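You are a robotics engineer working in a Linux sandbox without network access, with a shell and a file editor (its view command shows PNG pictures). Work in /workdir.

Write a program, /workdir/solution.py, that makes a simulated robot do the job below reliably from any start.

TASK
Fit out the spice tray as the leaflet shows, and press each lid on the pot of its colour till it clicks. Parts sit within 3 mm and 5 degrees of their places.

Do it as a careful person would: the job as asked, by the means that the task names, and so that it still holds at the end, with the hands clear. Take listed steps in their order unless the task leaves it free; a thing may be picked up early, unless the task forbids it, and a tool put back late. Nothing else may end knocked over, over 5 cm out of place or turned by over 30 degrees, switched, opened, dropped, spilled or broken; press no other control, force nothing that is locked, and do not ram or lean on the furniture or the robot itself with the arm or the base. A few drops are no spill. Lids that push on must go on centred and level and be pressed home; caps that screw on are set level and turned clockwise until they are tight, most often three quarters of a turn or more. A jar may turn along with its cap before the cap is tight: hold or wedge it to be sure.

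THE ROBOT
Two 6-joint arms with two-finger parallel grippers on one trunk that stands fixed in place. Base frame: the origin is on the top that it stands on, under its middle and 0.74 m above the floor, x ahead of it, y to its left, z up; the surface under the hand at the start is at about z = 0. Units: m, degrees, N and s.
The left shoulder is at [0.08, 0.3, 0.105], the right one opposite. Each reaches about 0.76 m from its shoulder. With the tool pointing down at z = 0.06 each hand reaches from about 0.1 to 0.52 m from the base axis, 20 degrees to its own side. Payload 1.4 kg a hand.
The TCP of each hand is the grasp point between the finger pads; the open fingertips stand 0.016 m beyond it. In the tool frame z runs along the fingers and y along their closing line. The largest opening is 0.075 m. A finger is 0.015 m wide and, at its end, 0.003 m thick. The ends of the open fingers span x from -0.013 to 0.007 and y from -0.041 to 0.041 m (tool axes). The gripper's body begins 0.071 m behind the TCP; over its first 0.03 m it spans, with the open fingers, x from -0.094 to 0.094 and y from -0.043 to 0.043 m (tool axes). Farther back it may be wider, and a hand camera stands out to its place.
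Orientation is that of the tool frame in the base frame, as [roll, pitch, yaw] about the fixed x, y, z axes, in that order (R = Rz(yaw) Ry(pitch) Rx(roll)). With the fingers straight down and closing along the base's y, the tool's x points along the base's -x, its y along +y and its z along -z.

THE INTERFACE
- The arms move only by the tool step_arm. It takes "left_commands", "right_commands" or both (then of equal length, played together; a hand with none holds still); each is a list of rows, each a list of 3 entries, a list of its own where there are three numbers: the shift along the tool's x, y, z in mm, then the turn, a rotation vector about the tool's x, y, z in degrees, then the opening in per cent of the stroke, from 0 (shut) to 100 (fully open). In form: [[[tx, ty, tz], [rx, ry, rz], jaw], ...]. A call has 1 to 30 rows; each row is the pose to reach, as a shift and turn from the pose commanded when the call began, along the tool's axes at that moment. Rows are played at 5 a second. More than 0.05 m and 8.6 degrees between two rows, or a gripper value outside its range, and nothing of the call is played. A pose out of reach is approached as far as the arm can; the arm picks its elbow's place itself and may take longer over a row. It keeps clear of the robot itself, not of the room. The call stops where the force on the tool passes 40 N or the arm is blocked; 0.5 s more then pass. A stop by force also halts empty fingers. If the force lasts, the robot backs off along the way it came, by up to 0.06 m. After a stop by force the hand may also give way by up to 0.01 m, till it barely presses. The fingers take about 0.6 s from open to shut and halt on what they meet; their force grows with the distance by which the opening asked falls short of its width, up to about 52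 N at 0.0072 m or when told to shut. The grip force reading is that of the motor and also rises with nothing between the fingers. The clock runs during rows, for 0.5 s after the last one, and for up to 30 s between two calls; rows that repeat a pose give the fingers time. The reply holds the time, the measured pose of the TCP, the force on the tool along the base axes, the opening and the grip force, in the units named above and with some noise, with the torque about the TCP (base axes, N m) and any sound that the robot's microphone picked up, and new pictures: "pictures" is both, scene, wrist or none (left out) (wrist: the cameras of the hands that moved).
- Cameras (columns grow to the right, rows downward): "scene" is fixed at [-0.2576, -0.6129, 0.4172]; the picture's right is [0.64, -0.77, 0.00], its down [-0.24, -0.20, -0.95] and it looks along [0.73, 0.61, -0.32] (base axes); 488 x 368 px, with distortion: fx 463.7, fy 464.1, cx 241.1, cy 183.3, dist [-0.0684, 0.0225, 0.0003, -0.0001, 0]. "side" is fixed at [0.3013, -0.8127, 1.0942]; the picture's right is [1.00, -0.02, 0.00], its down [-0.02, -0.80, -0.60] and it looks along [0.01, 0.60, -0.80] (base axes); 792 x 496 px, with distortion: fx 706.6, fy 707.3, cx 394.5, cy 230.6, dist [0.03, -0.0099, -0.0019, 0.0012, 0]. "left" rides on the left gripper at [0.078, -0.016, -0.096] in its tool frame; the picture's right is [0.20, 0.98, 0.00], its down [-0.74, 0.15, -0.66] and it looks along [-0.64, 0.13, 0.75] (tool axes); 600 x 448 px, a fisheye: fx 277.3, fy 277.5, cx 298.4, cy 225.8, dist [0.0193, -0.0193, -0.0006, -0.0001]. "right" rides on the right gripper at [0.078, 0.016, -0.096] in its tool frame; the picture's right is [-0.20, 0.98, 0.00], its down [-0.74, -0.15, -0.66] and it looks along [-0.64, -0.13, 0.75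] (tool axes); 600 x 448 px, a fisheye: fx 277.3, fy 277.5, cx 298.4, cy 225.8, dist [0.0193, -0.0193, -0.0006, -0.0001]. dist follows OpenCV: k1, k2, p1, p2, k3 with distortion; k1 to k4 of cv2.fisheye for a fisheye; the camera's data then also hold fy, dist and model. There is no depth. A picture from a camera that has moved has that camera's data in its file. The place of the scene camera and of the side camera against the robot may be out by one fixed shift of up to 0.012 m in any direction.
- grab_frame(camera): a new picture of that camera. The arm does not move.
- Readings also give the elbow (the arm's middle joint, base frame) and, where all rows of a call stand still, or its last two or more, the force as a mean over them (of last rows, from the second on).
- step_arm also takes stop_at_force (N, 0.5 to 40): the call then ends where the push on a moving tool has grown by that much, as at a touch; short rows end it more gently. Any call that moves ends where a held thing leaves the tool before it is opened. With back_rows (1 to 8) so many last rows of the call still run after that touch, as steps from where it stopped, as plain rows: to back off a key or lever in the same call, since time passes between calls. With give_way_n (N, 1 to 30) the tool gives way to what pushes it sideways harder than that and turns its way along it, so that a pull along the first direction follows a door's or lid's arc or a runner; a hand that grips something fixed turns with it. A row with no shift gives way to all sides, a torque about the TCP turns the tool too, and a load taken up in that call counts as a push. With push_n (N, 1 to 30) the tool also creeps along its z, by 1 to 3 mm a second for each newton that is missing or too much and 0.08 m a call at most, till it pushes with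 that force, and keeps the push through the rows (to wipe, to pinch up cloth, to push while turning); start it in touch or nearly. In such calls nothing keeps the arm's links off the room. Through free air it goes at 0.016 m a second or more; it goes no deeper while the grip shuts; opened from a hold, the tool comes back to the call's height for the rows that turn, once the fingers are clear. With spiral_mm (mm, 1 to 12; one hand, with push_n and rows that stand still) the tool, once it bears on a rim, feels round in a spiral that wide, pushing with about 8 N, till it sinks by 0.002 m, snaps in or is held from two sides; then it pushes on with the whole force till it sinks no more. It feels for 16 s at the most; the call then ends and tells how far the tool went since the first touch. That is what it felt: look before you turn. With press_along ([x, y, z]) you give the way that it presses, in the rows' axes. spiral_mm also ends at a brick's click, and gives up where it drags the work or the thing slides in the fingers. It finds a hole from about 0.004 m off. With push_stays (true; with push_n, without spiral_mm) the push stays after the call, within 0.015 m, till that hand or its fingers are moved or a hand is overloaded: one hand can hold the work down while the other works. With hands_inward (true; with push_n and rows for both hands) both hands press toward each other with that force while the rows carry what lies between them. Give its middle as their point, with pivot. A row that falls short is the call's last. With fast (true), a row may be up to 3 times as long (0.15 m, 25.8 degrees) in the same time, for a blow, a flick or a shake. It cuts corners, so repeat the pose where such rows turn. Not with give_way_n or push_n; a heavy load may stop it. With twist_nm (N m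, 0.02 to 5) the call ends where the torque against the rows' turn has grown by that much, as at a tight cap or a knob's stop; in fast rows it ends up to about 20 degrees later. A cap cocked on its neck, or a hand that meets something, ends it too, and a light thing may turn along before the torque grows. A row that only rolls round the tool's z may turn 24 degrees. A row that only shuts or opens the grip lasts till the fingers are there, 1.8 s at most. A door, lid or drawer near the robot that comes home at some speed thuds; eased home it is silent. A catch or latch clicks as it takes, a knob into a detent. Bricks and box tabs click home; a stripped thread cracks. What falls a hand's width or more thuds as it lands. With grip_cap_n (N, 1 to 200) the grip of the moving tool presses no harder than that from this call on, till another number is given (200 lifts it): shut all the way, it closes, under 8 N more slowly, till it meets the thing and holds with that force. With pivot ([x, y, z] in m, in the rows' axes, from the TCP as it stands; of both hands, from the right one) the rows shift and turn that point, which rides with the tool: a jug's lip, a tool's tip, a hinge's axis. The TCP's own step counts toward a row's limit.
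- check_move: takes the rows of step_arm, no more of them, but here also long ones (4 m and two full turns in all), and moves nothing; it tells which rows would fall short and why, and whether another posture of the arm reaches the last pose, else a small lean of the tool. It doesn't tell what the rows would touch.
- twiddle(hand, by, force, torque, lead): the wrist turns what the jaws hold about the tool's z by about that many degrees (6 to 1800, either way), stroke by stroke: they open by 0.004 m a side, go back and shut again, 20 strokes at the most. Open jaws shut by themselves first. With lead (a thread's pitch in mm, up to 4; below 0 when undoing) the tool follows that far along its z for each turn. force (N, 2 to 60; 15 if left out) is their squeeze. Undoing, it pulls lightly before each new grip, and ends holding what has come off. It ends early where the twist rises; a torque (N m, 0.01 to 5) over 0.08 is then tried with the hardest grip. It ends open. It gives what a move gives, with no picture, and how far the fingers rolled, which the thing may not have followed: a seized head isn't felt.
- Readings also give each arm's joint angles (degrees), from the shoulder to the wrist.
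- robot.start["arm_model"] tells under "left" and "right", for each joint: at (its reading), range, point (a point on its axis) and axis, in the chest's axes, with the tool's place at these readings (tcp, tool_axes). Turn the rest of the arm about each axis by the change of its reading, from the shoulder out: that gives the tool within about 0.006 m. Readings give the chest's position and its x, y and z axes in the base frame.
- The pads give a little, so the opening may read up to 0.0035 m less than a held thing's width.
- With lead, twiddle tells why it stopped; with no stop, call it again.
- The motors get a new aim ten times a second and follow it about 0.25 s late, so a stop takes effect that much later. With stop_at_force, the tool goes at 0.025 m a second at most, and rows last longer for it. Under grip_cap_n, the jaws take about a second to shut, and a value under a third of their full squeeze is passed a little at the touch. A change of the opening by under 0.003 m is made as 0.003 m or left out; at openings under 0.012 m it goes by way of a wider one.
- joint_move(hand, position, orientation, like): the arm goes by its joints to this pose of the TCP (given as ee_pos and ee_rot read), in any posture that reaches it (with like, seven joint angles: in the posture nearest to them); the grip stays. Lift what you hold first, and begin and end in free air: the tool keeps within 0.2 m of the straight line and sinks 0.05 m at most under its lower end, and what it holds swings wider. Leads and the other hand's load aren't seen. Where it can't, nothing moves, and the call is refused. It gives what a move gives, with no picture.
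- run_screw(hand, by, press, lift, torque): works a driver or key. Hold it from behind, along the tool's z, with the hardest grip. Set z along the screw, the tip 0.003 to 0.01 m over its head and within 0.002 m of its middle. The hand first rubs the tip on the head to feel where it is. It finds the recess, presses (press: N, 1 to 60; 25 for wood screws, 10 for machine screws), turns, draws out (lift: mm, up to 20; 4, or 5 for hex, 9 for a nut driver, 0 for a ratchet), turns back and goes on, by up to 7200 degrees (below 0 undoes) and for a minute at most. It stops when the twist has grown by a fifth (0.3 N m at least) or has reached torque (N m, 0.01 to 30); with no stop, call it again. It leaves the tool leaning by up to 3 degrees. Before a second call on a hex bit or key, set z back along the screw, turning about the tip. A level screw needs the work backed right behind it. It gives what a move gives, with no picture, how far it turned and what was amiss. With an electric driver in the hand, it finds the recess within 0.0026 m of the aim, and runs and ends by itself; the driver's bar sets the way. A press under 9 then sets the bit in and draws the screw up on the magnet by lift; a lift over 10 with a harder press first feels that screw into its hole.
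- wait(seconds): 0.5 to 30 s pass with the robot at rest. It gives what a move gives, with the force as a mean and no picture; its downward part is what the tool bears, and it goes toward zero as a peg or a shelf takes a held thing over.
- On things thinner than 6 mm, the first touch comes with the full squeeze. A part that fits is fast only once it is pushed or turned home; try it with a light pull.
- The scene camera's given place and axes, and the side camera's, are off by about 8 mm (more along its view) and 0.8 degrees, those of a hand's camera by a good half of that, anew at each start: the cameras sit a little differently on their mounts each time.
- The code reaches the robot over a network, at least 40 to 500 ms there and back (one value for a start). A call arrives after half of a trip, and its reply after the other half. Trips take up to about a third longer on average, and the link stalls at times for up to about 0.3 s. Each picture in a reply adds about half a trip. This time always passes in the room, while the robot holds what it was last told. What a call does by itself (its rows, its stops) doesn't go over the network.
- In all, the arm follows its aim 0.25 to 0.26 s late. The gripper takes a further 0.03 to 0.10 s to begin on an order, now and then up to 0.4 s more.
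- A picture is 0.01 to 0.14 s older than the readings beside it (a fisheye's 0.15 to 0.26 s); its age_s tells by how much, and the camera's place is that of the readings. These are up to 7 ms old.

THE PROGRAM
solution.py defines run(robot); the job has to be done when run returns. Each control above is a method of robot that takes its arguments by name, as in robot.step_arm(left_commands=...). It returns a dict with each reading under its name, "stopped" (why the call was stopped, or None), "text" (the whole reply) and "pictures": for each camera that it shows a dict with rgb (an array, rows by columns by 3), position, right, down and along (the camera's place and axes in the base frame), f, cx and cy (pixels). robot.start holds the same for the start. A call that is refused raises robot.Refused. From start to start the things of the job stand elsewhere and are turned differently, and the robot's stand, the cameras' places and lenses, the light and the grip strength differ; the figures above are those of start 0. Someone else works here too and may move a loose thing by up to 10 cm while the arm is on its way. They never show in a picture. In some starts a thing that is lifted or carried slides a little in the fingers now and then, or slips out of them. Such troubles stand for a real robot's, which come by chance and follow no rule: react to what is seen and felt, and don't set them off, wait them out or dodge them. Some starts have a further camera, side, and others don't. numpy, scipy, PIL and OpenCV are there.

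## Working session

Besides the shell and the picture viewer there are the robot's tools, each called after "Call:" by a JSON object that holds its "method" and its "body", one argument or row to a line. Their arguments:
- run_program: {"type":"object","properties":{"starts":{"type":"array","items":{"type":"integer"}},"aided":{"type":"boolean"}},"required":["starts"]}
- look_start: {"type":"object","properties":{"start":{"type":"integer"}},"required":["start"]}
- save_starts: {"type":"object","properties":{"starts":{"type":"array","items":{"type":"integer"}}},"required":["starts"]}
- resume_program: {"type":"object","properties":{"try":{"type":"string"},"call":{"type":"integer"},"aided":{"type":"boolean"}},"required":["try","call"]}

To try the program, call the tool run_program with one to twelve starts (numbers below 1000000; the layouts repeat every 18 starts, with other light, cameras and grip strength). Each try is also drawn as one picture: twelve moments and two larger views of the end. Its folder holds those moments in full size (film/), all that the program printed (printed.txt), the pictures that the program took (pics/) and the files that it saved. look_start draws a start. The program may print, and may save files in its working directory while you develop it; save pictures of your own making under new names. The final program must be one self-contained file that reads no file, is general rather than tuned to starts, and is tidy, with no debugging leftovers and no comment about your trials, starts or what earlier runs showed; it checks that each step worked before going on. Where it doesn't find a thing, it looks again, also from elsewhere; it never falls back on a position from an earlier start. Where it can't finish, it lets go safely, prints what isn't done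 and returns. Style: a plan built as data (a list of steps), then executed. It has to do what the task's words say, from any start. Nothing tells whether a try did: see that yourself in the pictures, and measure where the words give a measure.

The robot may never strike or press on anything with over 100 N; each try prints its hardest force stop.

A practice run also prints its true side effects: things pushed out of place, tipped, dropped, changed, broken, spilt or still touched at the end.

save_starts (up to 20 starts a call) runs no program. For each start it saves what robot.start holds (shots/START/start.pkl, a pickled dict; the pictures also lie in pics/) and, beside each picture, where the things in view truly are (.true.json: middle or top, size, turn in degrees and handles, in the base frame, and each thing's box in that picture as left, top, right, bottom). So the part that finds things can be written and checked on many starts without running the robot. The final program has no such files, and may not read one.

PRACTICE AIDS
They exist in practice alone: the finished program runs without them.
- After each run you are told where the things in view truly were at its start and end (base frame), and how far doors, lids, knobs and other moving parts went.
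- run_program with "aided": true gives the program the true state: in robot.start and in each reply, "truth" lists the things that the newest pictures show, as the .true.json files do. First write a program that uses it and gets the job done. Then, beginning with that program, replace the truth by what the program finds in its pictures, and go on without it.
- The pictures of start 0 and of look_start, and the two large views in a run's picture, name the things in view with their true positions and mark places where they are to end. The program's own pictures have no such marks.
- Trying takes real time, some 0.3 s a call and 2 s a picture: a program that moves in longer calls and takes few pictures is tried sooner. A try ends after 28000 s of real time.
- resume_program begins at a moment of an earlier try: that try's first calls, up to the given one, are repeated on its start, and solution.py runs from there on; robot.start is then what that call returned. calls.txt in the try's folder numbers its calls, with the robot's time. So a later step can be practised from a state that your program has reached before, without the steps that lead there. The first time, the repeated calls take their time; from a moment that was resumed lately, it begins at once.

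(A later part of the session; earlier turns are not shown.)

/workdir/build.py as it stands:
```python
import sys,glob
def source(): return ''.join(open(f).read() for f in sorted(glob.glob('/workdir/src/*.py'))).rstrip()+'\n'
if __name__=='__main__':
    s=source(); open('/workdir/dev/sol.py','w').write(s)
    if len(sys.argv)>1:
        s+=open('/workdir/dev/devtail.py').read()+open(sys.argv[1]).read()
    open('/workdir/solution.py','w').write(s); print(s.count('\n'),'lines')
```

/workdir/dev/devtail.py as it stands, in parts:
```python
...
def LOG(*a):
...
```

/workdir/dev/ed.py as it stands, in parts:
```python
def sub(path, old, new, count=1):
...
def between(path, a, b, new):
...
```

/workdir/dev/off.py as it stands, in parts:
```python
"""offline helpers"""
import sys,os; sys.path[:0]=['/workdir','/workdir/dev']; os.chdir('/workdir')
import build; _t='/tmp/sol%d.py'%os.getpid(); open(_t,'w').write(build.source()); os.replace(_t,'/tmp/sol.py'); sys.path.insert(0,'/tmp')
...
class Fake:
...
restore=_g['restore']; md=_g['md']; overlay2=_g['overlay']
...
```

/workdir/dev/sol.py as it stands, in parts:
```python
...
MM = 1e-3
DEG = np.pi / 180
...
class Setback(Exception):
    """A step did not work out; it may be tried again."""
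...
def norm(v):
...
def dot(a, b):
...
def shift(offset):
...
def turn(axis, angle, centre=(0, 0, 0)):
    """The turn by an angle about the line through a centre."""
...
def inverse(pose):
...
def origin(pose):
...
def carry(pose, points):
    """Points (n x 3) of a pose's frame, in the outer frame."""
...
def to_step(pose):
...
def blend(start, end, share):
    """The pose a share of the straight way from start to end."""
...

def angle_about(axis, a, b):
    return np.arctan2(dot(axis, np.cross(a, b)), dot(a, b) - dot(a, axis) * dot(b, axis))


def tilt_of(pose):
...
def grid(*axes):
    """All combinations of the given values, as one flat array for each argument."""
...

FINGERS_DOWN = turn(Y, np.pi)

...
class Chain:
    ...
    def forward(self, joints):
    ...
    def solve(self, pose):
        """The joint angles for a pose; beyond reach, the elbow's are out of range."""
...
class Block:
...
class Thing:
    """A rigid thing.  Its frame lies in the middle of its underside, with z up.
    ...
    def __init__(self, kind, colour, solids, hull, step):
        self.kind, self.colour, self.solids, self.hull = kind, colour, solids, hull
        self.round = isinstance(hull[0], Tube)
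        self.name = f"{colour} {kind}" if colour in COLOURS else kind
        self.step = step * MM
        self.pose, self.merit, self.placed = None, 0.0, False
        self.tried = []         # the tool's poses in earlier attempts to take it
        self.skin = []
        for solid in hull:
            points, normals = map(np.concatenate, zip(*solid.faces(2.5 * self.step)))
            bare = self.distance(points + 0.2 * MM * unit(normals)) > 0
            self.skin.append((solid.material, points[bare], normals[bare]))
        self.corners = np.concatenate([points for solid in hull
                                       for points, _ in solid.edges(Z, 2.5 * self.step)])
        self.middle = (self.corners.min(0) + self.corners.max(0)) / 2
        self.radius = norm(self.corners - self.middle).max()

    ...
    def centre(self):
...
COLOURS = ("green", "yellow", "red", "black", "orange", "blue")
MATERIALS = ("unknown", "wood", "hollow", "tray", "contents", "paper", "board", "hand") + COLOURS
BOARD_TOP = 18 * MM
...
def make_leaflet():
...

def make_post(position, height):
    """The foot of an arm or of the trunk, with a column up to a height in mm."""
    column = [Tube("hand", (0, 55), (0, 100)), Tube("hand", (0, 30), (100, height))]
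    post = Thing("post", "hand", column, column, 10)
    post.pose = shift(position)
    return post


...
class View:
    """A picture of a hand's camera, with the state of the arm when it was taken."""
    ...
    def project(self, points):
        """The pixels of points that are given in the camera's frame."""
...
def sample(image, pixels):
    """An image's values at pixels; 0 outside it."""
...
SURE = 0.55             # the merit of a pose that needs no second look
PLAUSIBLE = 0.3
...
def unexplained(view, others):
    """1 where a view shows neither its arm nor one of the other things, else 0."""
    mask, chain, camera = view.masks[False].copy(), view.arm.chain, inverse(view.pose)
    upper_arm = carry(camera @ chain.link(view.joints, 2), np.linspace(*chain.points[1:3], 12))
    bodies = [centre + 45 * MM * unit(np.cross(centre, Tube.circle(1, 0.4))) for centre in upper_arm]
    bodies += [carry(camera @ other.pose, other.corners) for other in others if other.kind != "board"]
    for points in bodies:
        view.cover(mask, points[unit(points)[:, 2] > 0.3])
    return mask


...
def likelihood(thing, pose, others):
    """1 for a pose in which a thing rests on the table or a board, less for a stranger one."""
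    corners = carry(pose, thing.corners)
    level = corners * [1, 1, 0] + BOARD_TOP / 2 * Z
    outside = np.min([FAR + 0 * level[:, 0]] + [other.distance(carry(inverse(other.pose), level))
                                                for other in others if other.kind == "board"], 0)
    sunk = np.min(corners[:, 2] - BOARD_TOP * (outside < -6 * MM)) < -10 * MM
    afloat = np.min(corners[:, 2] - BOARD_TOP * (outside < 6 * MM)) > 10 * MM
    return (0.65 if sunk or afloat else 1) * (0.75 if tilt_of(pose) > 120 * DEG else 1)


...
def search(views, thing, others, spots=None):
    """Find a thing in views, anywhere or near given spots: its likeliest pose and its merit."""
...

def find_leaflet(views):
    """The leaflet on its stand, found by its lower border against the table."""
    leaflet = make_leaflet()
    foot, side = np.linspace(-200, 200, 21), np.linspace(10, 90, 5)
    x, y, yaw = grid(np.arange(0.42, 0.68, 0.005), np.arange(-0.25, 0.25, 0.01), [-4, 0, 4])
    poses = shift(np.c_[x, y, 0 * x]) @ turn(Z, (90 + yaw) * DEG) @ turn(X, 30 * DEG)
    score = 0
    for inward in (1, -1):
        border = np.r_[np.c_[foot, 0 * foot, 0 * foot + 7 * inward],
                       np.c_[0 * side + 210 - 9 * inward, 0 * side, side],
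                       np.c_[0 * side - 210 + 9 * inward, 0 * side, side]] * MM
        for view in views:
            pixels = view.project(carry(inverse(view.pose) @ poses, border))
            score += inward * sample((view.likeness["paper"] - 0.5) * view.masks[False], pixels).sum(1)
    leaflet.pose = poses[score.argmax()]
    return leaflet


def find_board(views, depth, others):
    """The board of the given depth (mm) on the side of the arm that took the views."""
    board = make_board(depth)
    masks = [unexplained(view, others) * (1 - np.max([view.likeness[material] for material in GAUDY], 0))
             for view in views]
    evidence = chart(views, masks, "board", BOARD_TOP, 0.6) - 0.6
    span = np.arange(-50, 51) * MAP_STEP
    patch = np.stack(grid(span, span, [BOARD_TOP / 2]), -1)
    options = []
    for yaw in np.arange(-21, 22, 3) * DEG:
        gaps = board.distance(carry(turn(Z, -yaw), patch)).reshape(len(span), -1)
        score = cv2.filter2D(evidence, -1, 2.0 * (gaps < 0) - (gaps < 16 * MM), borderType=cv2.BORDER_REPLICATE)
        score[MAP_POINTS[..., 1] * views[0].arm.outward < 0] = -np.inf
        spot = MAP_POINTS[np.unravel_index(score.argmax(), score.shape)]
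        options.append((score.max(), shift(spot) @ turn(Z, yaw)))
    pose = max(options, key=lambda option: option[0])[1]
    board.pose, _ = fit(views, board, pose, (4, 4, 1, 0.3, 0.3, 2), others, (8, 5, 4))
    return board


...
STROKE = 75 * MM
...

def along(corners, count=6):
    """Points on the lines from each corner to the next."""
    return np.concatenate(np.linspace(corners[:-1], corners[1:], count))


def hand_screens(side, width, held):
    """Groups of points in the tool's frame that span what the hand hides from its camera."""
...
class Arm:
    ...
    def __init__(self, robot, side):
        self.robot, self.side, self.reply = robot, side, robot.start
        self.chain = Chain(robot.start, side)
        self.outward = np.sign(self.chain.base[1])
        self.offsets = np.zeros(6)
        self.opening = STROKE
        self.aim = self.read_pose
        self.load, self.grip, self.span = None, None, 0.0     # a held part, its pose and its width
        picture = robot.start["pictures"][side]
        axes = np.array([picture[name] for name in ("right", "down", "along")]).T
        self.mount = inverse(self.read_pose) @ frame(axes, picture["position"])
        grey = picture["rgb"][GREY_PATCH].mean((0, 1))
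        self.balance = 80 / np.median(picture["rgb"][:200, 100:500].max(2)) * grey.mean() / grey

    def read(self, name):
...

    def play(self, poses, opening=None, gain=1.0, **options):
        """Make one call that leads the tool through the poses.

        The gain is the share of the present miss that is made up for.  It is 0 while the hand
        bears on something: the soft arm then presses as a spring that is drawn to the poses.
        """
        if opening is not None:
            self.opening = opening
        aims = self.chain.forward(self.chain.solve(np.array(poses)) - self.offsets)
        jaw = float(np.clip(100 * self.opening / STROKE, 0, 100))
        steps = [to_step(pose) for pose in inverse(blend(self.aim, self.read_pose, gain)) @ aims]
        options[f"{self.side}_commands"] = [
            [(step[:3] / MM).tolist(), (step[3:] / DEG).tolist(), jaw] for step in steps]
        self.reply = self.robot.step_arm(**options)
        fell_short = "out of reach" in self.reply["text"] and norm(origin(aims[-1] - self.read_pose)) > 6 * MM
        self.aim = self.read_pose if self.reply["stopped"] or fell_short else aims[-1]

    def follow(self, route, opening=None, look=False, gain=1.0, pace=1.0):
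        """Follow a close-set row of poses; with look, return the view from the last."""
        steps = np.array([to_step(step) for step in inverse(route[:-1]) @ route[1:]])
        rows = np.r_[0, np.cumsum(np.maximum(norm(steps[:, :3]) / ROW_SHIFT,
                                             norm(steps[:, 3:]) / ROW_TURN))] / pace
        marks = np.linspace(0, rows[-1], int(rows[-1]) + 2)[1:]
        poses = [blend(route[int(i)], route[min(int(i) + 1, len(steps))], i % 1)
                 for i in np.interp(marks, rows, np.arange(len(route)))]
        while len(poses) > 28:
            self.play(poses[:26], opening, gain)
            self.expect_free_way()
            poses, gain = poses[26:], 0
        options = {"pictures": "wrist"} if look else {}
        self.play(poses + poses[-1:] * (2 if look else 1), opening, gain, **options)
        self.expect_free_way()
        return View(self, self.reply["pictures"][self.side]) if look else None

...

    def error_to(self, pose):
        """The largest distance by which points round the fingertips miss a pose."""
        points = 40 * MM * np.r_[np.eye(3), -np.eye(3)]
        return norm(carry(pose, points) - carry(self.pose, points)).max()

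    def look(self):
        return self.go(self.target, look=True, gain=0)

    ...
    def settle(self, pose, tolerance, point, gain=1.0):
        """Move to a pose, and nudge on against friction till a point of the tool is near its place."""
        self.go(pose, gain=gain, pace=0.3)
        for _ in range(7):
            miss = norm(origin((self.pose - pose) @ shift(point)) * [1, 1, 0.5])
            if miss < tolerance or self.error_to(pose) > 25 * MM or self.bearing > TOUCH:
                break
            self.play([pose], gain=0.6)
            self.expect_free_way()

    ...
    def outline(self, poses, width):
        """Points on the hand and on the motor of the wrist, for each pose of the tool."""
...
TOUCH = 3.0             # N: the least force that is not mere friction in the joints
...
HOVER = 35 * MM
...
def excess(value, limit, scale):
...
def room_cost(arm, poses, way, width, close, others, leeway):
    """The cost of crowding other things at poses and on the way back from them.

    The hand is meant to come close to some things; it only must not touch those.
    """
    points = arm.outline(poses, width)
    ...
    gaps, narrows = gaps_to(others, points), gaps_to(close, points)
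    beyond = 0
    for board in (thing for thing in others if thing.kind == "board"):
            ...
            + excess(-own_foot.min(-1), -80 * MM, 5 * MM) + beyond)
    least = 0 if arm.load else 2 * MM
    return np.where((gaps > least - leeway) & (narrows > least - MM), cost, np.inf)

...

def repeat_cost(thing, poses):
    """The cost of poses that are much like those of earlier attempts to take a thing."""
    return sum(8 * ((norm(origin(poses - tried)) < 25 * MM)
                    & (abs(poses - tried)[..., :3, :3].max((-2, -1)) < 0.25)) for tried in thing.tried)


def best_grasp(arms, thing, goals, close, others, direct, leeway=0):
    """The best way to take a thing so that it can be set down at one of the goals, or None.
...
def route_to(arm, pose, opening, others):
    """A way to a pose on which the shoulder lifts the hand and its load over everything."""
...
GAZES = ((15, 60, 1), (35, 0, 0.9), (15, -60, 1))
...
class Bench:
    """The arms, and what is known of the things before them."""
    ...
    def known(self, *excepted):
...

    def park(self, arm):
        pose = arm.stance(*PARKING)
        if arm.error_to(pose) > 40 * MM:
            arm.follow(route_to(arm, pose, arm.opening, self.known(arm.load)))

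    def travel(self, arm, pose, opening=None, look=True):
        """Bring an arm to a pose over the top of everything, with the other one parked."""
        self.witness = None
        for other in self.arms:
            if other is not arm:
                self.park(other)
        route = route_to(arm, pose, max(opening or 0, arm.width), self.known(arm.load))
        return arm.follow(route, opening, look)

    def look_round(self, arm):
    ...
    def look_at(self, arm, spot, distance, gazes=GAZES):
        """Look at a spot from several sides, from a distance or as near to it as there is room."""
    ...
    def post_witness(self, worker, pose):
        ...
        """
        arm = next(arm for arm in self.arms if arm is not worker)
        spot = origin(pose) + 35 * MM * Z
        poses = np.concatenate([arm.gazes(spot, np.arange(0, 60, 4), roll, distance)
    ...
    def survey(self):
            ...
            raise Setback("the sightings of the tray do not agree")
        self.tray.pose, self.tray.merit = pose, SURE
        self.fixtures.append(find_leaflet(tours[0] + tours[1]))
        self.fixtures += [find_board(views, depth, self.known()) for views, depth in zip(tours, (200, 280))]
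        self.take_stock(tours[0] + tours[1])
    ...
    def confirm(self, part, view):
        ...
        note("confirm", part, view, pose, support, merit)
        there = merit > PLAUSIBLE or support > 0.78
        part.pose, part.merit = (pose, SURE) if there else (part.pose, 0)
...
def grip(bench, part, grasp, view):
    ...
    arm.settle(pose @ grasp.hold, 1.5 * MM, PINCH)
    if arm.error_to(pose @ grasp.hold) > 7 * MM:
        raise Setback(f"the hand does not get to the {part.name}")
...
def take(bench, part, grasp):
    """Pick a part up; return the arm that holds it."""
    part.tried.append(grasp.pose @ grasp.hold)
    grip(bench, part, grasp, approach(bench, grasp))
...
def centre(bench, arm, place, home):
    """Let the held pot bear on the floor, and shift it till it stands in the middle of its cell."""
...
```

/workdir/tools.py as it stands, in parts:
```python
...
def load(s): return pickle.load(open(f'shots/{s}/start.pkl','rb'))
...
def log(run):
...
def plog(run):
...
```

Call:
{"method": "run_program", "body": {
  "starts": [0]
}}

```text
start 0: the program ran to its end; ended at 57 s after 444 calls; force stops 0; side effects: none; picture: runs/031_start0/film.png
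truly, at the start (base frame, m): spice tray middle [0.348, -0.04, 0.018], turned -90.0 degrees; long divider middle [0.446, 0.205, 0.032], turned -90.0 degrees; short divider middle [0.403, 0.205, 0.032], turned -90.0 degrees; short divider middle [0.489, 0.205, 0.032], turned -90.0 degrees; red spice pot middle [0.332, -0.187, 0.039], turned 176.0 degrees; yellow spice pot middle [0.489, -0.358, 0.039], turned 177.0 degrees; green spice pot middle [0.235, -0.241, 0.021], turned 114.0 degrees; blue spice pot middle [0.347, -0.399, 0.039], turned 8.0 degrees; orange spice pot middle [0.3, -0.338, 0.039], turned 162.0 degrees; black spice pot middle [0.373, -0.248, 0.039], turned -83.0 degrees; red pot lid middle [0.348, 0.091, 0.03], turned 81.0 degrees; yellow pot lid middle [0.231, 0.095, 0.03], turned 169.0 degrees; green pot lid middle [0.465, 0.056, 0.012], turned -142.0 degrees; blue pot lid middle [0.369, 0.311, 0.03], turned -132.0 degrees; orange pot lid middle [0.27, 0.297, 0.03], turned -104.0 degrees; black pot lid middle [0.236, 0.217, 0.03], turned 63.0 degrees
truly, at the end (base frame, m): spice tray middle [0.348, -0.04, 0.018], turned -90.0 degrees; long divider middle [0.446, 0.205, 0.032], turned -90.0 degrees; short divider middle [0.403, 0.205, 0.032], turned -90.0 degrees; short divider middle [0.489, 0.205, 0.032], turned -90.0 degrees; red spice pot middle [0.332, -0.187, 0.039], turned 176.0 degrees; yellow spice pot middle [0.489, -0.358, 0.039], turned 177.0 degrees; green spice pot middle [0.235, -0.241, 0.021], turned 114.0 degrees; blue spice pot middle [0.347, -0.399, 0.039], turned 8.0 degrees; orange spice pot middle [0.3, -0.338, 0.039], turned 162.0 degrees; black spice pot middle [0.373, -0.248, 0.039], turned -83.0 degrees; red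 pot lid middle [0.348, 0.091, 0.03], turned 81.0 degrees; yellow pot lid middle [0.231, 0.095, 0.03], turned 169.0 degrees; green pot lid middle [0.465, 0.056, 0.012], turned -142.0 degrees; blue pot lid middle [0.369, 0.311, 0.03], turned -132.0 degrees; orange pot lid middle [0.27, 0.297, 0.03], turned -104.0 degrees; black pot lid middle [0.236, 0.217, 0.03], turned 63.0 degrees
{'stopped': None, 'text': "left hand would fall short: row 9 (row 9: the arm would meet the robot's body; short by 0.02 m and 0.0 degrees; no clear posture reaches the last pose from here; it does with the tool turned by [-14.0, 0.0, -5.0] degrees about the base axes)", 'left hand would fall short': "row 9 (row 9: the arm would meet the robot's body; short by 0.02 m and 0.0 degrees; no clear posture reaches the last pose from here; it does with the tool turned by [-14.0, 0.0, -5.0] degrees about the base axes)"}
```

```bash
cd /workdir; cat > /tmp/a.py <<'E'
import sys,re; sys.path.insert(0,'/workdir/dev')
from off import *
out=pickle.load(open('runs/031_start0/chk.pk','rb'))
L=plog('031_start0'); bench=Bench(Fake(L[0][2]),[]); A={a.side:a for a in bench.arms}
import collections
print(collections.Counter(re.sub(r'[-\d.]+','#',o[3]['text'])[:120] for o in out).most_common(8))
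print([o[3] for o in out if 'fall short' not in o[3]['text']][0])
rows=[]
for side,pose,n,r in out:
    arm=A[side]; pts=arm.outline(pose,0.06); t=r['text']
    posts=np.array([0*Z,arm.chain.base,A['left' if side=='right' else 'right'].chain.base])
    D=(norm((pts[:,None]-posts)*[1,1,0])+np.maximum(pts[:,None,2]-0.11,0))
    d=D.min(0); k=d.argmin(); i=D[:,k].argmin()
    bad=('body' in t)+2*('other arm' in t) if 'short' in t else 0
    if 'short' in t and not bad: bad=9
    rows.append((k,d[k]*1000,bad,i,pts[i,2]*1000,pts[:,2].min()*1000,len(pts),*(pts[i,:2]-posts[k,:2])*1000*[1,arm.outward]))
rows=np.array(rows)
for k in range(3):
    print('post',k)
    for lo in range(55,125,10):
        s=rows[(rows[:,0]==k)&(rows[:,1]>=lo)&(rows[:,1]<lo+10)]
        print('  ',lo,len(s),dict(collections.Counter(s[:,2].astype(int).tolist())))
for r in rows[(rows[:,2]>0)&(rows[:,1]>85)][:40]: print(r.round())
E
python /tmp/a.py
```

```text
[('every row is in reach', 316), ("left hand would fall short: row # (row #: the arm would meet the robot's body; short by # m and # degrees; no clear post", 20), ("right hand would fall short: row # (row #: the arm would meet the robot's body; short by # m and # degrees; no clear pos", 16), ('right hand would fall short: row #, #, # (row #: joint # at its end (# is at the shoulder); short by # m and # degrees; ', 14), ("left hand would fall short: row #, # (row #: the arm would meet the robot's body; short by # m and # degrees; no clear p", 13), ('left hand would fall short: row #, #, # (row #: joint # at its end (# is at the shoulder); short by # m and # degrees; a', 11), ('right hand would fall short: row #, # (row #: joint # at its end (# is at the shoulder); short by # m and # degrees; ano', 6), ('right hand would fall short: row # (row #: joint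 # at its end (# is at the shoulder); short by # m and # degrees; anothe', 6)]
{'stopped': None, 'text': 'every row is in reach', 'every row is in reach': ''}
post 0
   55 21 {0: 16, 1: 2, 9: 3}
   65 18 {0: 15, 9: 3}
   75 24 {9: 8, 0: 16}
   85 31 {0: 26, 9: 5}
   95 27 {0: 27}
   105 25 {9: 4, 0: 21}
   115 23 {0: 20, 9: 3}
post 1
   55 34 {1: 27, 9: 1, 0: 6}
   65 39 {0: 16, 1: 20, 9: 3}
   75 23 {1: 7, 0: 14, 9: 2}
   85 26 {0: 18, 1: 6, 9: 2}
   95 31 {0: 27, 1: 2, 9: 2}
   105 47 {0: 45, 9: 2}
   115 27 {0: 26, 9: 1}
post 2
   55 5 {1: 1, 2: 2, 0: 1, 9: 1}
   65 6 {9: 3, 0: 2, 1: 1}
   75 8 {2: 1, 0: 3, 9: 4}
   85 3 {9: 1, 0: 2}
   95 5 {0: 4, 9: 1}
   105 5 {0: 3, 9: 2}
   115 12 {0: 8, 9: 4}
[  0. 112.   9.  76.  93.   4. 122. 112.  10.]
[  1.  88.   1.  25.  46.  21. 122.  47.  74.]
[  1.  99.   1.  98. 141.  18. 122.  37.  58.]
[  2. 105.   9.  86. 113.  40. 122.  31.  96.]
[  1.  94.   1. 101. 109.   5. 122.  75.  57.]
[  2. 125.   9.  86. 107.  39. 122.  59. 110.]
[  1.  92.   9.  36. 110.  41. 122.  86. -34.]
[  0.  94.   9.  76.  40.  28. 122.  63. -69.]
[  1. 113.   9.  63.  63.  33. 122. 101. -50.]
[  0. 125.   9.   7.  94.  36. 122.  94. -82.]
[  2. 123.   9.  39. 105.  29. 122.  87.  86.]
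[  1.  91.   1.  98. 131.  18. 122.  46.  53.]
[  1.  88.   9.  34. 101.  35. 122.  42.  77.]
[  1. 123.   9.   9. 105.  39. 122. 122. -19.]
[  2.  88.   9.  39. 118.  33. 122.  71.  38.]
[  1. 103.   9.  63.  56.  18. 122.  91. -47.]
[  1.  99.   9.  43. 106.  24. 122.  26. -95.]
[  1.  87.   1.  74. 105.  40. 122.  56. -67.]
[  1.  90.   1.  90.  83.  10. 122.  36. -82.]
[  1.  95.   1.  96.  48.   2. 122.  63. -71.]
[  0. 115.   9.  92. 147.  20. 122.  45. -64.]
[  1.  95.   1.  62.  41.  30. 122.  52.  80.]
[  2. 124.   9.  80.  61.  33. 122. 124.  -5.]
[  0. 118.   9.  93. 110.  33. 122. 105. -54.]
[  0.  94.   9.  80.  85.  18. 122.  94.   1.]
[  2. 115.   9.   3. 112.  40. 122.  45. 105.]
[  0.  88.   9.  39.  77.  28. 122.  34. -81.]
[  0. 106.   9.  39.  94.  19. 122. 105. -18.]
[  0.  93.   9.  76.  67.  24. 122.  93.  -8.]
[  1. 111.   9.  25.  52.  18. 122.  80. -78.]
[  2. 108.   9.   0. 108.   9. 122.  93.  56.]
[  2. 112.   9.   1. 102.  36. 122.  85.  73.]
[  0. 110.   9.  57.  73.  48. 122. 109.  18.]
[  0. 108.   9.  80.  63.   7. 122. 107.  14.]
[  0.  92.   9.  79.  93.  36. 122.  92.  -3.]
```

```bash
cd /workdir; for f in runs/02[5-9]*/dev.txt runs/030*/dev.txt; do python - $f <<'E'
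import sys,re
o=[];S=[]
for l in open(sys.argv[1]):
    m=re.search(r'\[(\d+) t\d+\] load (.*?) [lr] moved \[(.*?)\].*\[(.*?)\]',l)
    if m:
        v=[float(x) for x in m[3].split()]
        if max(map(abs,v[:3]))>2.5 or abs(v[4])>6: o.append(f"{m[1]} {m[2]} {v[0]},{v[2]},{v[4]} s{m[4]}")
    if 'slipped' in l or 'not in the hand' in l or 'left the' in l: o.append(l.strip()[:70])
    m=re.search(r' tray tray .*\[(\S+)\s*\]$',l.strip())
    if m: S.append(float(m[1]))
import numpy as np
print(sys.argv[1][5:16],np.percentile(S,[0,5,25,50]).round(2) if S else '',' | '.join(o)[:420])
E
done
```

```text
025_start36 [0.6  0.64 0.79 0.83] 70 long divider -1.3,3.9,-0.4 s0.93 1.  
025_start38 [0.57 0.84 0.88 0.9 ] 67 long divider 3.3,-3.3,-3.4 s0.59 8.  
025_start40 [0.5  0.55 0.61 0.62] 
025_start41 [0.78 0.79 0.82 0.85] 172 black pot 0.6,-2.6,0.6 s0.67 1.  
026_start42 [0.61 0.77 0.8  0.84] 59 short divider -1.4,2.8,0.1 s0.83 | 116 yellow pot -5.1,-3.8,3.7 s0.47 | 117 yellow pot 3.6,4.3,-4.0 s0.51 | 169 orange pot -0.1,-3.5,4.2 s0.45
026_start43 [0.71 0.75 0.8  0.82] 64 short divider 2.8,-1.7,1.3 s0.75 | 120 red pot -1.9,-3.6,-8.0 s0.51 | 121 red pot 2.4,3.0,9.4 s0.52 | 198 green lid 3.4,-3.2,0.6 s0.72 | 199 green lid -1.6,2.8,-2.7 s0.62 | 200 green lid 2.2,-3.4,3.6 s0.7 | 273 black lid 0.1,-0.5,-7.6 s0.79
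026_start44 [0.73 0.75 0.78 0.79] 68 short divider -2.7,3.3,-0.6 s0.94 | 70 short divider 1.4,4.5,5.1 s0.81 | 87 short divider -5.8,-9.0,-21.4 s0.6 | [133 t436] SETBACK the short divider has slipped
026_start45 [0.71 0.73 0.77 0.79] 21 long divider 1.2,-4.1,2.7 s0.73 | 87 short divider -2.0,-5.7,-10.5 s0.77 | 90 short divider 0.4,3.9,2.7 s0.73 | 91 short divider -11.6,-10.1,-16.6 s0.67 | 92 short divider 9.2,0.7,3.5 s0.63 | 94 short divider -1.2,4.3,0.3 s0.72 | 107 short divider -0.9,-2.7,2.5 s0.77 | 134 short divider 0.9,5.5,1.7 s0.77 | 139 short divider 1.1,3.1,3.6 s0.71 | 150 short divider -4.1,-7.2,-9.9 s0.71
026_start46 [0.71 0.77 0.82 0.86] 37 short divider -2.0,2.9,-1.8 s0.95 | 75 short divider -2.1,-7.1,-9.7 s0.92 | 106 short divider 1.4,-2.6,2.8 s0.82 | 367 orange lid 0.4,0.3,-7.1 s0.7 | 389 orange lid -0.2,0.2,-8.8 s0.7 | 391 orange lid 1.4,-2.0,12.8 s0.71 | 402 orange lid -2.9,3.2,-0.7 s0.73
026_start47 [0.21 0.34 0.82 0.85] 
028_start46 [0.77 0.79 0.84 0.89] 49 short divider -2.1,2.9,-2.7 s0.85 | 53 short divider 0.3,4.7,3.2 s0.97 | 78 short divider 1.9,-4.1,3.8 s0.9
029_start48 [0.72 0.75 0.82 0.86] 
029_start52 [0.66 0.71 0.81 0.85] 217 short divider 1.7,-4.2,1.5 s0.94 | 221 short divider 0.4,-3.0,-2.4 s0.8 | 247 short divider -1.5,4.2,1.9 s0.85 | 264 short divider -1.6,-4.8,-14.3 s0.35 | 268 short divider -3.5,0.6,3.3 s0.79 | 272 short divider -1.1,-6.9,-8.5 s0.5
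029_start54 [0.75 0.78 0.81 0.83] 22 long divider -0.3,3.9,-0.0 s0.93 | 68 short divider 2.3,3.6,5.1 s0.78 | 106 short divider -2.6,2.1,0.3 s0.9 | 125 short divider -2.0,-6.6,-11.9 s0.44 | 133 short divider -0.9,-5.3,-10.9 s0.4
029_start55 [0.7  0.75 0.8  0.85] 
030_start56 [0.89 0.9  0.91 0.91] 
030_start67 [0.72 0.77 0.81 0.83] 330 green lid 1.8,-0.1,-6.4 s0.6 | 415 black lid 0.3,-0.7,-9.0 s0.57 | 417 black lid 0.3,-0.8,9.4 s0.68 | 452 orange lid 1.0,0.4,-6.2 s0.61 | 462 orange lid 0.6,1.7,17.5 s0.59
030_start69 [0.67 0.77 0.83 0.85] 72 short divider 0.5,3.6,0.1 s0.72 | 86 short divider 0.1,3.0,2.1 s0.7 | 460 black lid -2.1,-1.4,10.7 s0.71
030_start71 [0.68 0.7  0.76 0.8 ] 367 green lid 1.3,-2.7,-2.1 s0.55
```

```bash
cd /workdir; cat dev/ed.py; cat > /tmp/e.py <<'E'
import sys; sys.path.insert(0,'/workdir/dev')
from ed import *
# --- box
sub('b_shapes','''def make_post(''','''def make_box():
    """The open wooden box beside the boards; its frame lies in its corner nearest to the trunk."""
    blocks = [Block("tray", (0, 240), (-360, 0), (0, 90)), Block("tray", (228, 300), (-360, 0), (90, 330))]
    return Thing("box", "tray", blocks, blocks, 12)


def make_post(''')
between('d_search','def find_leaflet','def find_board','''def find_fixture(views, fixture, poses, inner, outer):
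    """Find a fixture by its border: the views show it at the inner points (mm), and not at the outer.

    Returns it in a list, which is empty if none of the poses is borne out.
    """
    contrast = weight = 0
    for view in views:
        pixels = view.project(carry(inverse(view.pose) @ poses, np.r_[inner, outer] * MM))
        seen = np.minimum(*np.split(sample(view.masks[False], pixels), 2, 1))
        contrast += dot(seen, np.subtract(*np.split(sample(view.likeness[fixture.colour], pixels), 2, 1)))
        weight += seen.sum(1)
    fixture.pose = poses[contrast.argmax()]
    LOG(fixture.name, origin(fixture.pose) / MM, contrast.max() / len(inner), contrast.max() / weight[contrast.argmax()])
    return [fixture] if contrast.max() > 0.3 * len(inner) else []


def find_leaflet(views):
    x, y, yaw = grid(np.arange(0.42, 0.68, 0.005), np.arange(-0.25, 0.25, 0.01), [-4, 0, 4])
    poses = shift(np.c_[x, y, 0 * x]) @ turn(Z, (90 + yaw) * DEG) @ turn(X, 30 * DEG)
    borders = [along(np.array([(-side, 0, 90), (-side, 0, foot), (side, 0, foot), (side, 0, 90)]), 12)
               for side, foot in ((201, 7), (219, -7))]
    return find_fixture(views, make_leaflet(), poses, *borders)


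def find_box(views):
    x, y = grid(np.arange(0.25, 0.52, 0.004), np.arange(-0.64, -0.38, 0.004))
    borders = [along(np.array([(inward, -100, 0), (inward, -inward, 0), (200, -inward, 0)]), 12)
               for inward in (4, -4)]
    return find_fixture(views, make_box(), shift(np.c_[x, y, 0 * x]), *borders)


''')
sub('e_arm','''def along(corners, count=6):
    """Points on the lines from each corner to the next."""
    return np.concatenate(np.linspace(corners[:-1], corners[1:], count))


''','')
sub('a_geometry','''FINGERS_DOWN =''','''def along(corners, count=6):
    """Points on the lines from each corner to the next."""
    return np.concatenate(np.linspace(corners[:-1], corners[1:], count))


FINGERS_DOWN =''')
sub('h_bench','''        self.fixtures.append(find_leaflet(tours[0] + tours[1]))
''','''        self.fixtures += find_leaflet(tours[0] + tours[1]) + find_box(tours[0])
''')
E
python /tmp/e.py; cat >> dev/off.py <<'E'
def survey_views(run):
    bench,_=restore(run,'s0'); f=open(glob.glob(f'/workdir/runs/{run}*/log.pk')[0],'rb'); n0=int(glob.glob(f'/workdir/runs/{run}*/ck_s0_*')[0].split('_')[-1][:-3]); V=[]
    for i in range(n0+1):
        n,kw,r=pickle.load(f)
        for a in bench.arms:
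            if i and a.side in (r.get('pictures') or {}): a.reply=r; V.append(View(a,r['pictures'][a.side]))
    return bench,V
E
cat > dev/t_box.py <<'E'
from off import *
import time
sol.LOG=print
for run in ['030_start67','030_start69','030_start71','029_start48','029_start52','029_start54','029_start55','026_start42','026_start43','026_start44','026_start45','026_start46','026_start47','025_start36','025_start38','025_start40','025_start41']:
    bench,V=survey_views(run); t=time.time()
    print(run,[(f.kind,(origin(f.pose)*1000).round()[:2]) for f in bench.fixtures if f.kind=='leaflet' or f.kind=='board' and f.pose[1,3]<0])
    find_leaflet(V); find_box([v for v in V if v.arm.side=='right'])
print(time.time()-t)
E
python dev/t_box.py | paste - - - | sed 's/array//g'
```

```text
def sub(path, old, new, count=1):
    p='/workdir/src/'+path+'.py'; s=open(p).read()
    assert s.count(old)>=1, (path, old[:60])
    assert count!=1 or s.count(old)==1, ('many', path, old[:60])
    open(p,'w').write(s.replace(old,new))
def between(path, a, b, new):
    p='/workdir/src/'+path+'.py'; s=open(p).read(); i=s.index(a); j=s.index(b,i) if b else len(s)
    open(p,'w').write(s[:i]+new+s[j:])
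030_start67 [('leaflet', ([495., -20.])), ('board', ([ 313., -247.]))]	leaflet [495. -20.   0.] 3.445774 0.43361387	box [ 346. -520.    0.] 3.0692806 0.82883525
030_start69 [('leaflet', ([540., -60.])), ('board', ([ 324., -273.]))]	leaflet [540. -50.   0.] 5.099857 0.65727764	box [ 442. -568.    0.] 1.7739697 0.47837383
030_start71 [('leaflet', ([545.,  70.])), ('board', ([ 396., -200.]))]	leaflet [545.  70.   0.] 4.9375434 0.5943451	box [ 402. -472.    0.] 3.3996735 0.8588649
029_start48 [('leaflet', ([500., -60.])), ('board', ([ 312., -282.]))]	leaflet [500. -60.   0.] 5.6366386 0.73483676	box [ 354. -556.    0.] 2.7859018 0.7429071
029_start52 [('leaflet', ([560.,  10.])), ('board', ([ 366., -344.]))]	leaflet [560.  10.   0.] 4.9352856 0.630941	box [ 402. -620.    0.] 2.8300362 0.8490108
029_start54 [('leaflet', ([545., -50.])), ('board', ([ 395., -290.]))]	leaflet [545. -50.   0.] 6.3823767 0.7255076	box [ 422. -560.    0.] 2.8834913 0.77757066
029_start55 [('leaflet', ([540., 120.])), ('board', ([ 344., -230.]))]	leaflet [540. 120.   0.] 17.048555 0.51841015	box [ 406. -504.    0.] 14.512395 0.77206427
026_start42 [('leaflet', ([540., -70.])), ('board', ([ 363., -297.]))]	leaflet [540. -70.   0.] 3.840321 0.4729091	box [ 398. -576.    0.] 2.8898904 0.77063745
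026_start43 [('leaflet', ([530.,  10.])), ('board', ([ 371., -183.]))]	leaflet [530.  10.   0.] 6.475603 0.80802566	box [ 410. -452.    0.] 3.6206322 0.8748295
026_start44 [('leaflet', ([540., -30.])), ('board', ([137.,  -3.]))]	leaflet [540. -30.   0.] 4.87745 0.61026686	box [ 394. -568.    0.] 3.1610403 0.833681
026_start45 [('leaflet', ([550.,  20.])), ('board', ([ 372., -184.]))]	leaflet [545.  20.   0.] 6.187185 0.74180776	box [ 402. -464.    0.] 2.915542 0.69248736
026_start46 [('leaflet', ([560.,  10.])), ('board', ([ 376., -288.]))]	leaflet [560.  10.   0.] 6.4176126 0.7650283	box [ 414. -560.    0.] 3.1819513 0.8678049
026_start47 [('leaflet', ([545., -40.])), ('board', ([ 365., -281.]))]	leaflet [540. -40.   0.] 6.292301 0.7745198	box [ 414. -552.    0.] 3.1364453 0.8544839
025_start36 [('leaflet', ([545., -50.])), ('board', ([ 394., -289.]))]	leaflet [545. -50.   0.] 5.952176 0.7065539	box [ 418. -560.    0.] 2.9386616 0.7750316
025_start38 [('leaflet', ([530.,  10.])), ('board', ([ 362., -284.]))]	leaflet [530.  10.   0.] 4.6498313 0.600891	box [ 414. -552.    0.] 2.4335096 0.679119
025_start40 [('leaflet', ([545., -10.])), ('board', ([ 373., -296.]))]	leaflet [545. -10.   0.] 5.0037093 0.6079174	box [ 406. -564.    0.] 2.9567807 0.81032443
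025_start41 [('leaflet', ([550.,  20.])), ('board', ([ 335., -155.]))]	leaflet [550.  20.   0.] 6.507411 0.78234094	box [ 430. -428.    0.] 1.7865653 0.47118205
0.49316859245300293		
```

```bash
cd /workdir; cat > /tmp/e.py <<'E'
import sys; sys.path.insert(0,'/workdir/dev')
from ed import *
between('b_shapes','def make_box','def make_post','''def make_box():
    """The open wooden box beside the boards; its frame lies in its corner nearest to the trunk."""
    blocks = [Block("any wood", (0, 240), (-360, 0), (0, 90)),
              Block("any wood", (228, 300), (-360, 0), (90, 330))]
    return Thing("box", "any wood", blocks, blocks, 12)


''')
import glob
for f in glob.glob('/workdir/src/*.py'):
    s=open(f).read(); open(f,'w').write(s.replace('"contents"','"any wood"'))
E
python /tmp/e.py; grep -n "any wood" src/*; python dev/t_box.py | paste - - - | sed 's/array//g' | awk -F'\t' '{print substr($1,1,12),$3}'
```

```text
src/b_shapes.py:159:MATERIALS = ("unknown", "wood", "hollow", "tray", "any wood", "paper", "board", "hand") + COLOURS
src/b_shapes.py:170:    hull = [Block("any wood", (-82, 82), (-54, 54), (0, 36))]
src/b_shapes.py:221:    blocks = [Block("any wood", (0, 240), (-360, 0), (0, 90)),
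src/b_shapes.py:222:              Block("any wood", (228, 300), (-360, 0), (90, 330))]
src/b_shapes.py:223:    return Thing("box", "any wood", blocks, blocks, 12)
src/c_vision.py:73:    "any wood": dict(hue=(-15, 58), saturation=(0.28, 9)),
030_start67  box [ 342. -516.    0.] 3.1678808 0.86335427
030_start69  box [ 398. -564.    0.] 3.2052429 0.85473144
030_start71  box [ 398. -468.    0.] 3.3658447 0.8494804
029_start48  box [ 350. -548.    0.] 2.9054756 0.7662793
029_start52  box [ 398. -616.    0.] 3.1497796 0.93688256
029_start54  box [ 418. -556.    0.] 3.3024223 0.8827148
029_start55  box [ 406. -500.    0.] 15.31873 0.8089429
026_start42  box [ 394. -568.    0.] 3.3639433 0.8970516
026_start43  box [ 406. -448.    0.] 3.9464579 0.95089215
026_start44  box [ 390. -560.    0.] 3.5151224 0.91698843
026_start45  box [ 402. -460.    0.] 3.9055111 0.9273429
026_start46  box [ 410. -556.    0.] 3.5759633 0.9728444
026_start47  box [ 410. -548.    0.] 3.0735219 0.82840586
025_start36  box [ 414. -556.    0.] 3.1965072 0.84303486
025_start38  box [ 410. -548.    0.] 2.9136522 0.8090332
025_start40  box [ 406. -564.    0.] 3.1330926 0.85864383
025_start41  box [ 426. -428.    0.] 2.2463071 0.5905694
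0.4710645675 
```

```bash
cd /workdir; cat > /tmp/e.py <<'E'
import sys; sys.path.insert(0,'/workdir/dev')
from ed import *
sub('d_search','''    bodies += [carry(camera @ other.pose, other.corners) for other in others if other.kind != "board"]
''','''    bodies += [carry(camera @ other.pose, other.corners) for other in others
               if other.kind not in ("board", "box")]
''')
sub('d_search','''    contrast = weight = 0
''','''    contrast = 0
''')
sub('d_search','''        weight += seen.sum(1)
''','')
sub('d_search','''    LOG(fixture.name, origin(fixture.pose) / MM, contrast.max() / len(inner), contrast.max() / weight[contrast.argmax()])
    return [fixture] if contrast.max() > 0.3 * len(inner) else []''','''    LOG(fixture.name, origin(fixture.pose) / MM, contrast.max() / len(inner))
    return [fixture] if contrast.max() > 0.8 * len(inner) else []''')
sub('d_search','''    return (0.65 if sunk or afloat else 1) * (0.75 if tilt_of(pose) > 120 * DEG else 1)''',
'''    astray = corners[:, 0].min() < 0.1      # among the robot's feet
    return (0.65 if sunk or afloat or astray else 1) * (0.75 if tilt_of(pose) > 120 * DEG else 1)''')
# --- arm
between('e_arm','    def play(','    def follow(','''    def commands(self, poses, gain):
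        """The rows that lead the tool through the poses, and the aim that they end with.

        The gain is the share of the present miss that is made up for.  It is 0 while the hand
        bears on something: the soft arm then presses as a spring that is drawn to the poses.
        """
        aims = self.chain.forward(self.chain.solve(np.array(poses)) - self.offsets)
        jaw = float(np.clip(100 * self.opening / STROKE, 0, 100))
        steps = [to_step(pose) for pose in inverse(blend(self.aim, self.read_pose, gain)) @ aims]
        rows = [[(step[:3] / MM).tolist(), (step[3:] / DEG).tolist(), jaw] for step in steps]
        return {f"{self.side}_commands": rows}, aims[-1]

    def would_meet_itself(self, poses):
        """Whether the robot would stop short of the poses so as not to touch itself."""
        return "would meet" in self.robot.check_move(**self.commands(poses, 0)[0])["text"]

    def play(self, poses, opening=None, gain=1.0, **options):
        """Make one call that leads the tool through the poses."""
        if opening is not None:
            self.opening = opening
        commands, aim = self.commands(poses, gain)
        self.reply = self.robot.step_arm(**commands, **options)
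        self.fell_short = "out of reach" in self.reply["text"] and distance_between(aim, self.read_pose) > 7 * MM
        self.aim = self.read_pose if self.reply["stopped"] or self.fell_short else aim

''')
between('e_arm','    def error_to(','    def look(','')
sub('e_arm','''        self.aim = self.read_pose
        self.load''','''        self.aim, self.fell_short = self.read_pose, False
        self.load''')
sub('e_arm','''            if miss < tolerance or self.error_to(pose) > 25 * MM or self.bearing > TOUCH:''',
'''            if miss < tolerance or self.fell_short or self.bearing > TOUCH:''')
sub('a_geometry','''def angle_about(''','''def distance_between(a, b):
    """How far apart two poses put points that lie a finger's length round their origins."""
    points = 40 * MM * np.r_[np.eye(3), -np.eye(3)]
    return norm(carry(a, points) - carry(b, points)).max(-1)


def angle_about(''')
sub('h_bench','arm.error_to(pose)','distance_between(arm.pose, pose)')
sub('i_skills','arm.error_to(pose @ grasp.hold)','distance_between(arm.pose, pose @ grasp.hold)')
# --- planning
between('g_planning','    beyond = 0','    least = 0','''    cloths = 0              # they lie a hand's width beyond the boards
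    for board in (thing for thing in others if thing.kind == "board"):
        outside = points[..., 1] * np.sign(board.centre[1]) - abs(board.centre[1]) - 0.245
        cloths += 10 * np.any((outside > 0) & (points[..., 2] < 0.06), -1)
    feet = norm((abs(points) - abs(arm.chain.base))[..., :2]) + np.maximum(points[..., 2] - 0.11, 0)
    cost = (excess(-gaps, -14 * MM, 6 * MM) + excess(-narrows, -2.5 * MM, 1.5 * MM)
            + excess(-feet.min(-1), -95 * MM, 12 * MM) + cloths)
''')
between('g_planning','def repeat_cost','def best_grasp','''def repeat_cost(thing, poses):
    """The cost of poses that are much like those of earlier attempts to take a thing."""
    return sum(cost * (distance_between(poses, tried) < 20 * MM) for tried, cost in thing.tried)


''')
sub('b_shapes',"# the tool's poses in earlier attempts to take it","# the tool's poses in attempts to take it, and the cost of a repeat")
sub('i_skills','part.tried.append(grasp.pose @ grasp.hold)','part.tried.append((grasp.pose @ grasp.hold, 8))')
sub('h_bench','''    def travel(self, arm, pose, opening=None, look=True):
        """Bring an arm to a pose over the top of everything, with the other one parked."""
        self.witness = None
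        for other in self.arms:
            if other is not arm:
                self.park(other)
        route = route_to(arm, pose, max(opening or 0, arm.width), self.known(arm.load))
        return arm.follow(route, opening, look)
''','''    def clear_way(self, arm, pose, opening):
        """Park the other arm; return a way to a pose over the top of everything."""
        self.witness = None
        self.park(self.fellow(arm))
        return route_to(arm, pose, opening, self.known(arm.load))

    def travel(self, arm, pose, opening=None):
        """Bring an arm to a pose; return the view from there."""
        return arm.follow(self.clear_way(arm, pose, opening or 0), opening, look=True)

    def choose_grasp(self, part, *task, **options):
        """The best grasp that the robot can reach without meeting itself, or None."""
        for _ in range(12):
            grasp = best_grasp(self.arms, part, *task, **options)
            if not grasp:
                break
            tool = grasp.pose @ grasp.hold
            route = self.clear_way(grasp.arm, tool @ shift(-HOVER * Z), grasp.opening)
            if not grasp.arm.would_meet_itself([*route, tool, tool @ shift(4 * MM * Z)]):
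                return grasp
            LOG("veto", grasp.arm.side, grasp.cost)
            part.tried.append((tool, 100))
        return None
''')
sub('h_bench','''    def park(self, arm):''','''    def fellow(self, arm):
        return next(other for other in self.arms if other is not arm)

    def park(self, arm):''')
sub('h_bench','''        arm = next(arm for arm in self.arms if arm is not worker)
''','''        arm = self.fellow(worker)
''')
sub('h_bench','there = merit > PLAUSIBLE or support > 0.78','there = merit > PLAUSIBLE or support > 0.52')
sub('h_bench','''        self.tray.pose, self.tray.merit = pose, SURE
''','''        self.tray.pose = pose
        views = self.look_at(self.arms[1], self.tray.centre, 0.255, GAZES[1:2])
        if not any(map(self.confirm_tray, views)) or distance_between(pose, self.tray.pose) > 8 * MM:
            raise Setback("the tray has been moved meanwhile")
''')
E
python /tmp/e.py; grep -n "best_grasp\|error_to\|look=" src/*
```

```text
src/e_arm.py:149:    def follow(self, route, opening=None, look=False, gain=1.0, pace=1.0):
src/e_arm.py:170:    def go(self, *poses, opening=None, look=False, gain=1.0, pace=1.0):
src/e_arm.py:176:        return self.go(self.target, look=True, gain=0)
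src/g_planning.py:121:def best_grasp(arms, thing, goals, close, others, direct, leeway=0):
src/h_bench.py:55:        return arm.follow(self.clear_way(arm, pose, opening or 0), opening, look=True)
src/h_bench.py:60:            grasp = best_grasp(self.arms, part, *task, **options)
src/i_skills.py:11:    return arm.go(pose, opening=opening, look=True)
src/i_skills.py:30:            view = arm.go(pose @ grasp.hold @ shift(-height * Z), look=True)
src/i_skills.py:93:        grasp = best_grasp(bench.arms, part, goals_of(bench, step), close, others, True)
src/i_skills.py:98:        detour = best_grasp(*task) or best_grasp(*task, leeway=8 * MM)
src/i_skills.py:143:    view = arm.go(over(bench, arm, place, height), look=True, pace=0.3)
src/i_skills.py:214:        miss = measure(bench, arm.go(*poses, look=True, gain=gain, pace=pace), place)
src/i_skills.py:337:    view = arm.go(home, shift(12 * MM * Z) @ home, look=True, gain=0, pace=0.3)
src/i_skills.py:375:    grasp = best_grasp(bench.arms, lid, goals_of(bench, step), *surroundings(bench, lid), True)
```

```bash
cd /workdir; python - <<'E'
import pickle,re,collections
out=pickle.load(open('runs/031_start0/chk.pk','rb'))
C=collections.Counter(); ex={}
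for side,pose,n,r in out:
    t=r['text']
    if 'short' not in t: continue
    rows=[int(x) for x in re.findall(r'\d+',t.split('(')[0])]
    k=(n in rows,'last pose' in t,'would meet' in t); C[k]+=1; ex[k]=(n,t)
for k in C: print(k,C[k],ex[k])
E
```

```text
(True, True, True) 67 (9, "right hand would fall short: row 9 (row 9: the arm would meet the robot's body; short by 0.028 m and 0.0 degrees; no clear posture reaches the last pose from here; it does with the tool turned by [4.0, 14.0, 0.0] degrees about the base axes)")
(True, True, False) 35 (9, 'right hand would fall short: row 7, 8, 9 (row 7: joint 6 at its end (1 is at the shoulder); short by 0.04 m and 132.0 degrees; another posture of the arm reaches the last pose)')
(False, True, False) 20 (9, 'right hand would fall short: row 8 (row 8: joint 4 at its end (1 is at the shoulder); short by 0.008 m and 2.0 degrees; another posture of the arm reaches the last pose)')
(False, True, True) 2 (9, 'left hand would fall short: row 8 (row 8: the arm would meet the other arm; short by 0.054 m and 276.0 degrees; another posture of the arm reaches the last pose)')
```

```bash
cd /workdir; python - <<'E'
import pickle,re,collections
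out=pickle.load(open('runs/031_start0/chk.pk','rb'))
C=collections.Counter()
for side,pose,n,r in out:
    t=r['text']
    if 'short' not in t: continue
    rows=[int(x) for x in re.findall(r'\d+',t.split('(')[0])]
    C[(n in rows,'would meet' in t,re.sub(r'[-\d.]+','#',t.split('degrees; ',1)[1]))]+=1
for k in C: print(C[k],k)
E
```

```text
50 (True, True, 'no clear posture reaches the last pose from here; it does with the tool turned by [#, #, #] degrees about the base axes)')
28 (True, False, 'another posture of the arm reaches the last pose)')
4 (True, False, 'no clear posture reaches the last pose from here)')
7 (True, True, 'another posture of the arm reaches the last pose)')
20 (False, False, 'another posture of the arm reaches the last pose)')
10 (True, True, 'no clear posture reaches the last pose from here)')
2 (False, True, 'another posture of the arm reaches the last pose)')
3 (True, False, 'no clear posture reaches the last pose from here; it does with the tool turned by [#, #, #] degrees about the base axes)')
```

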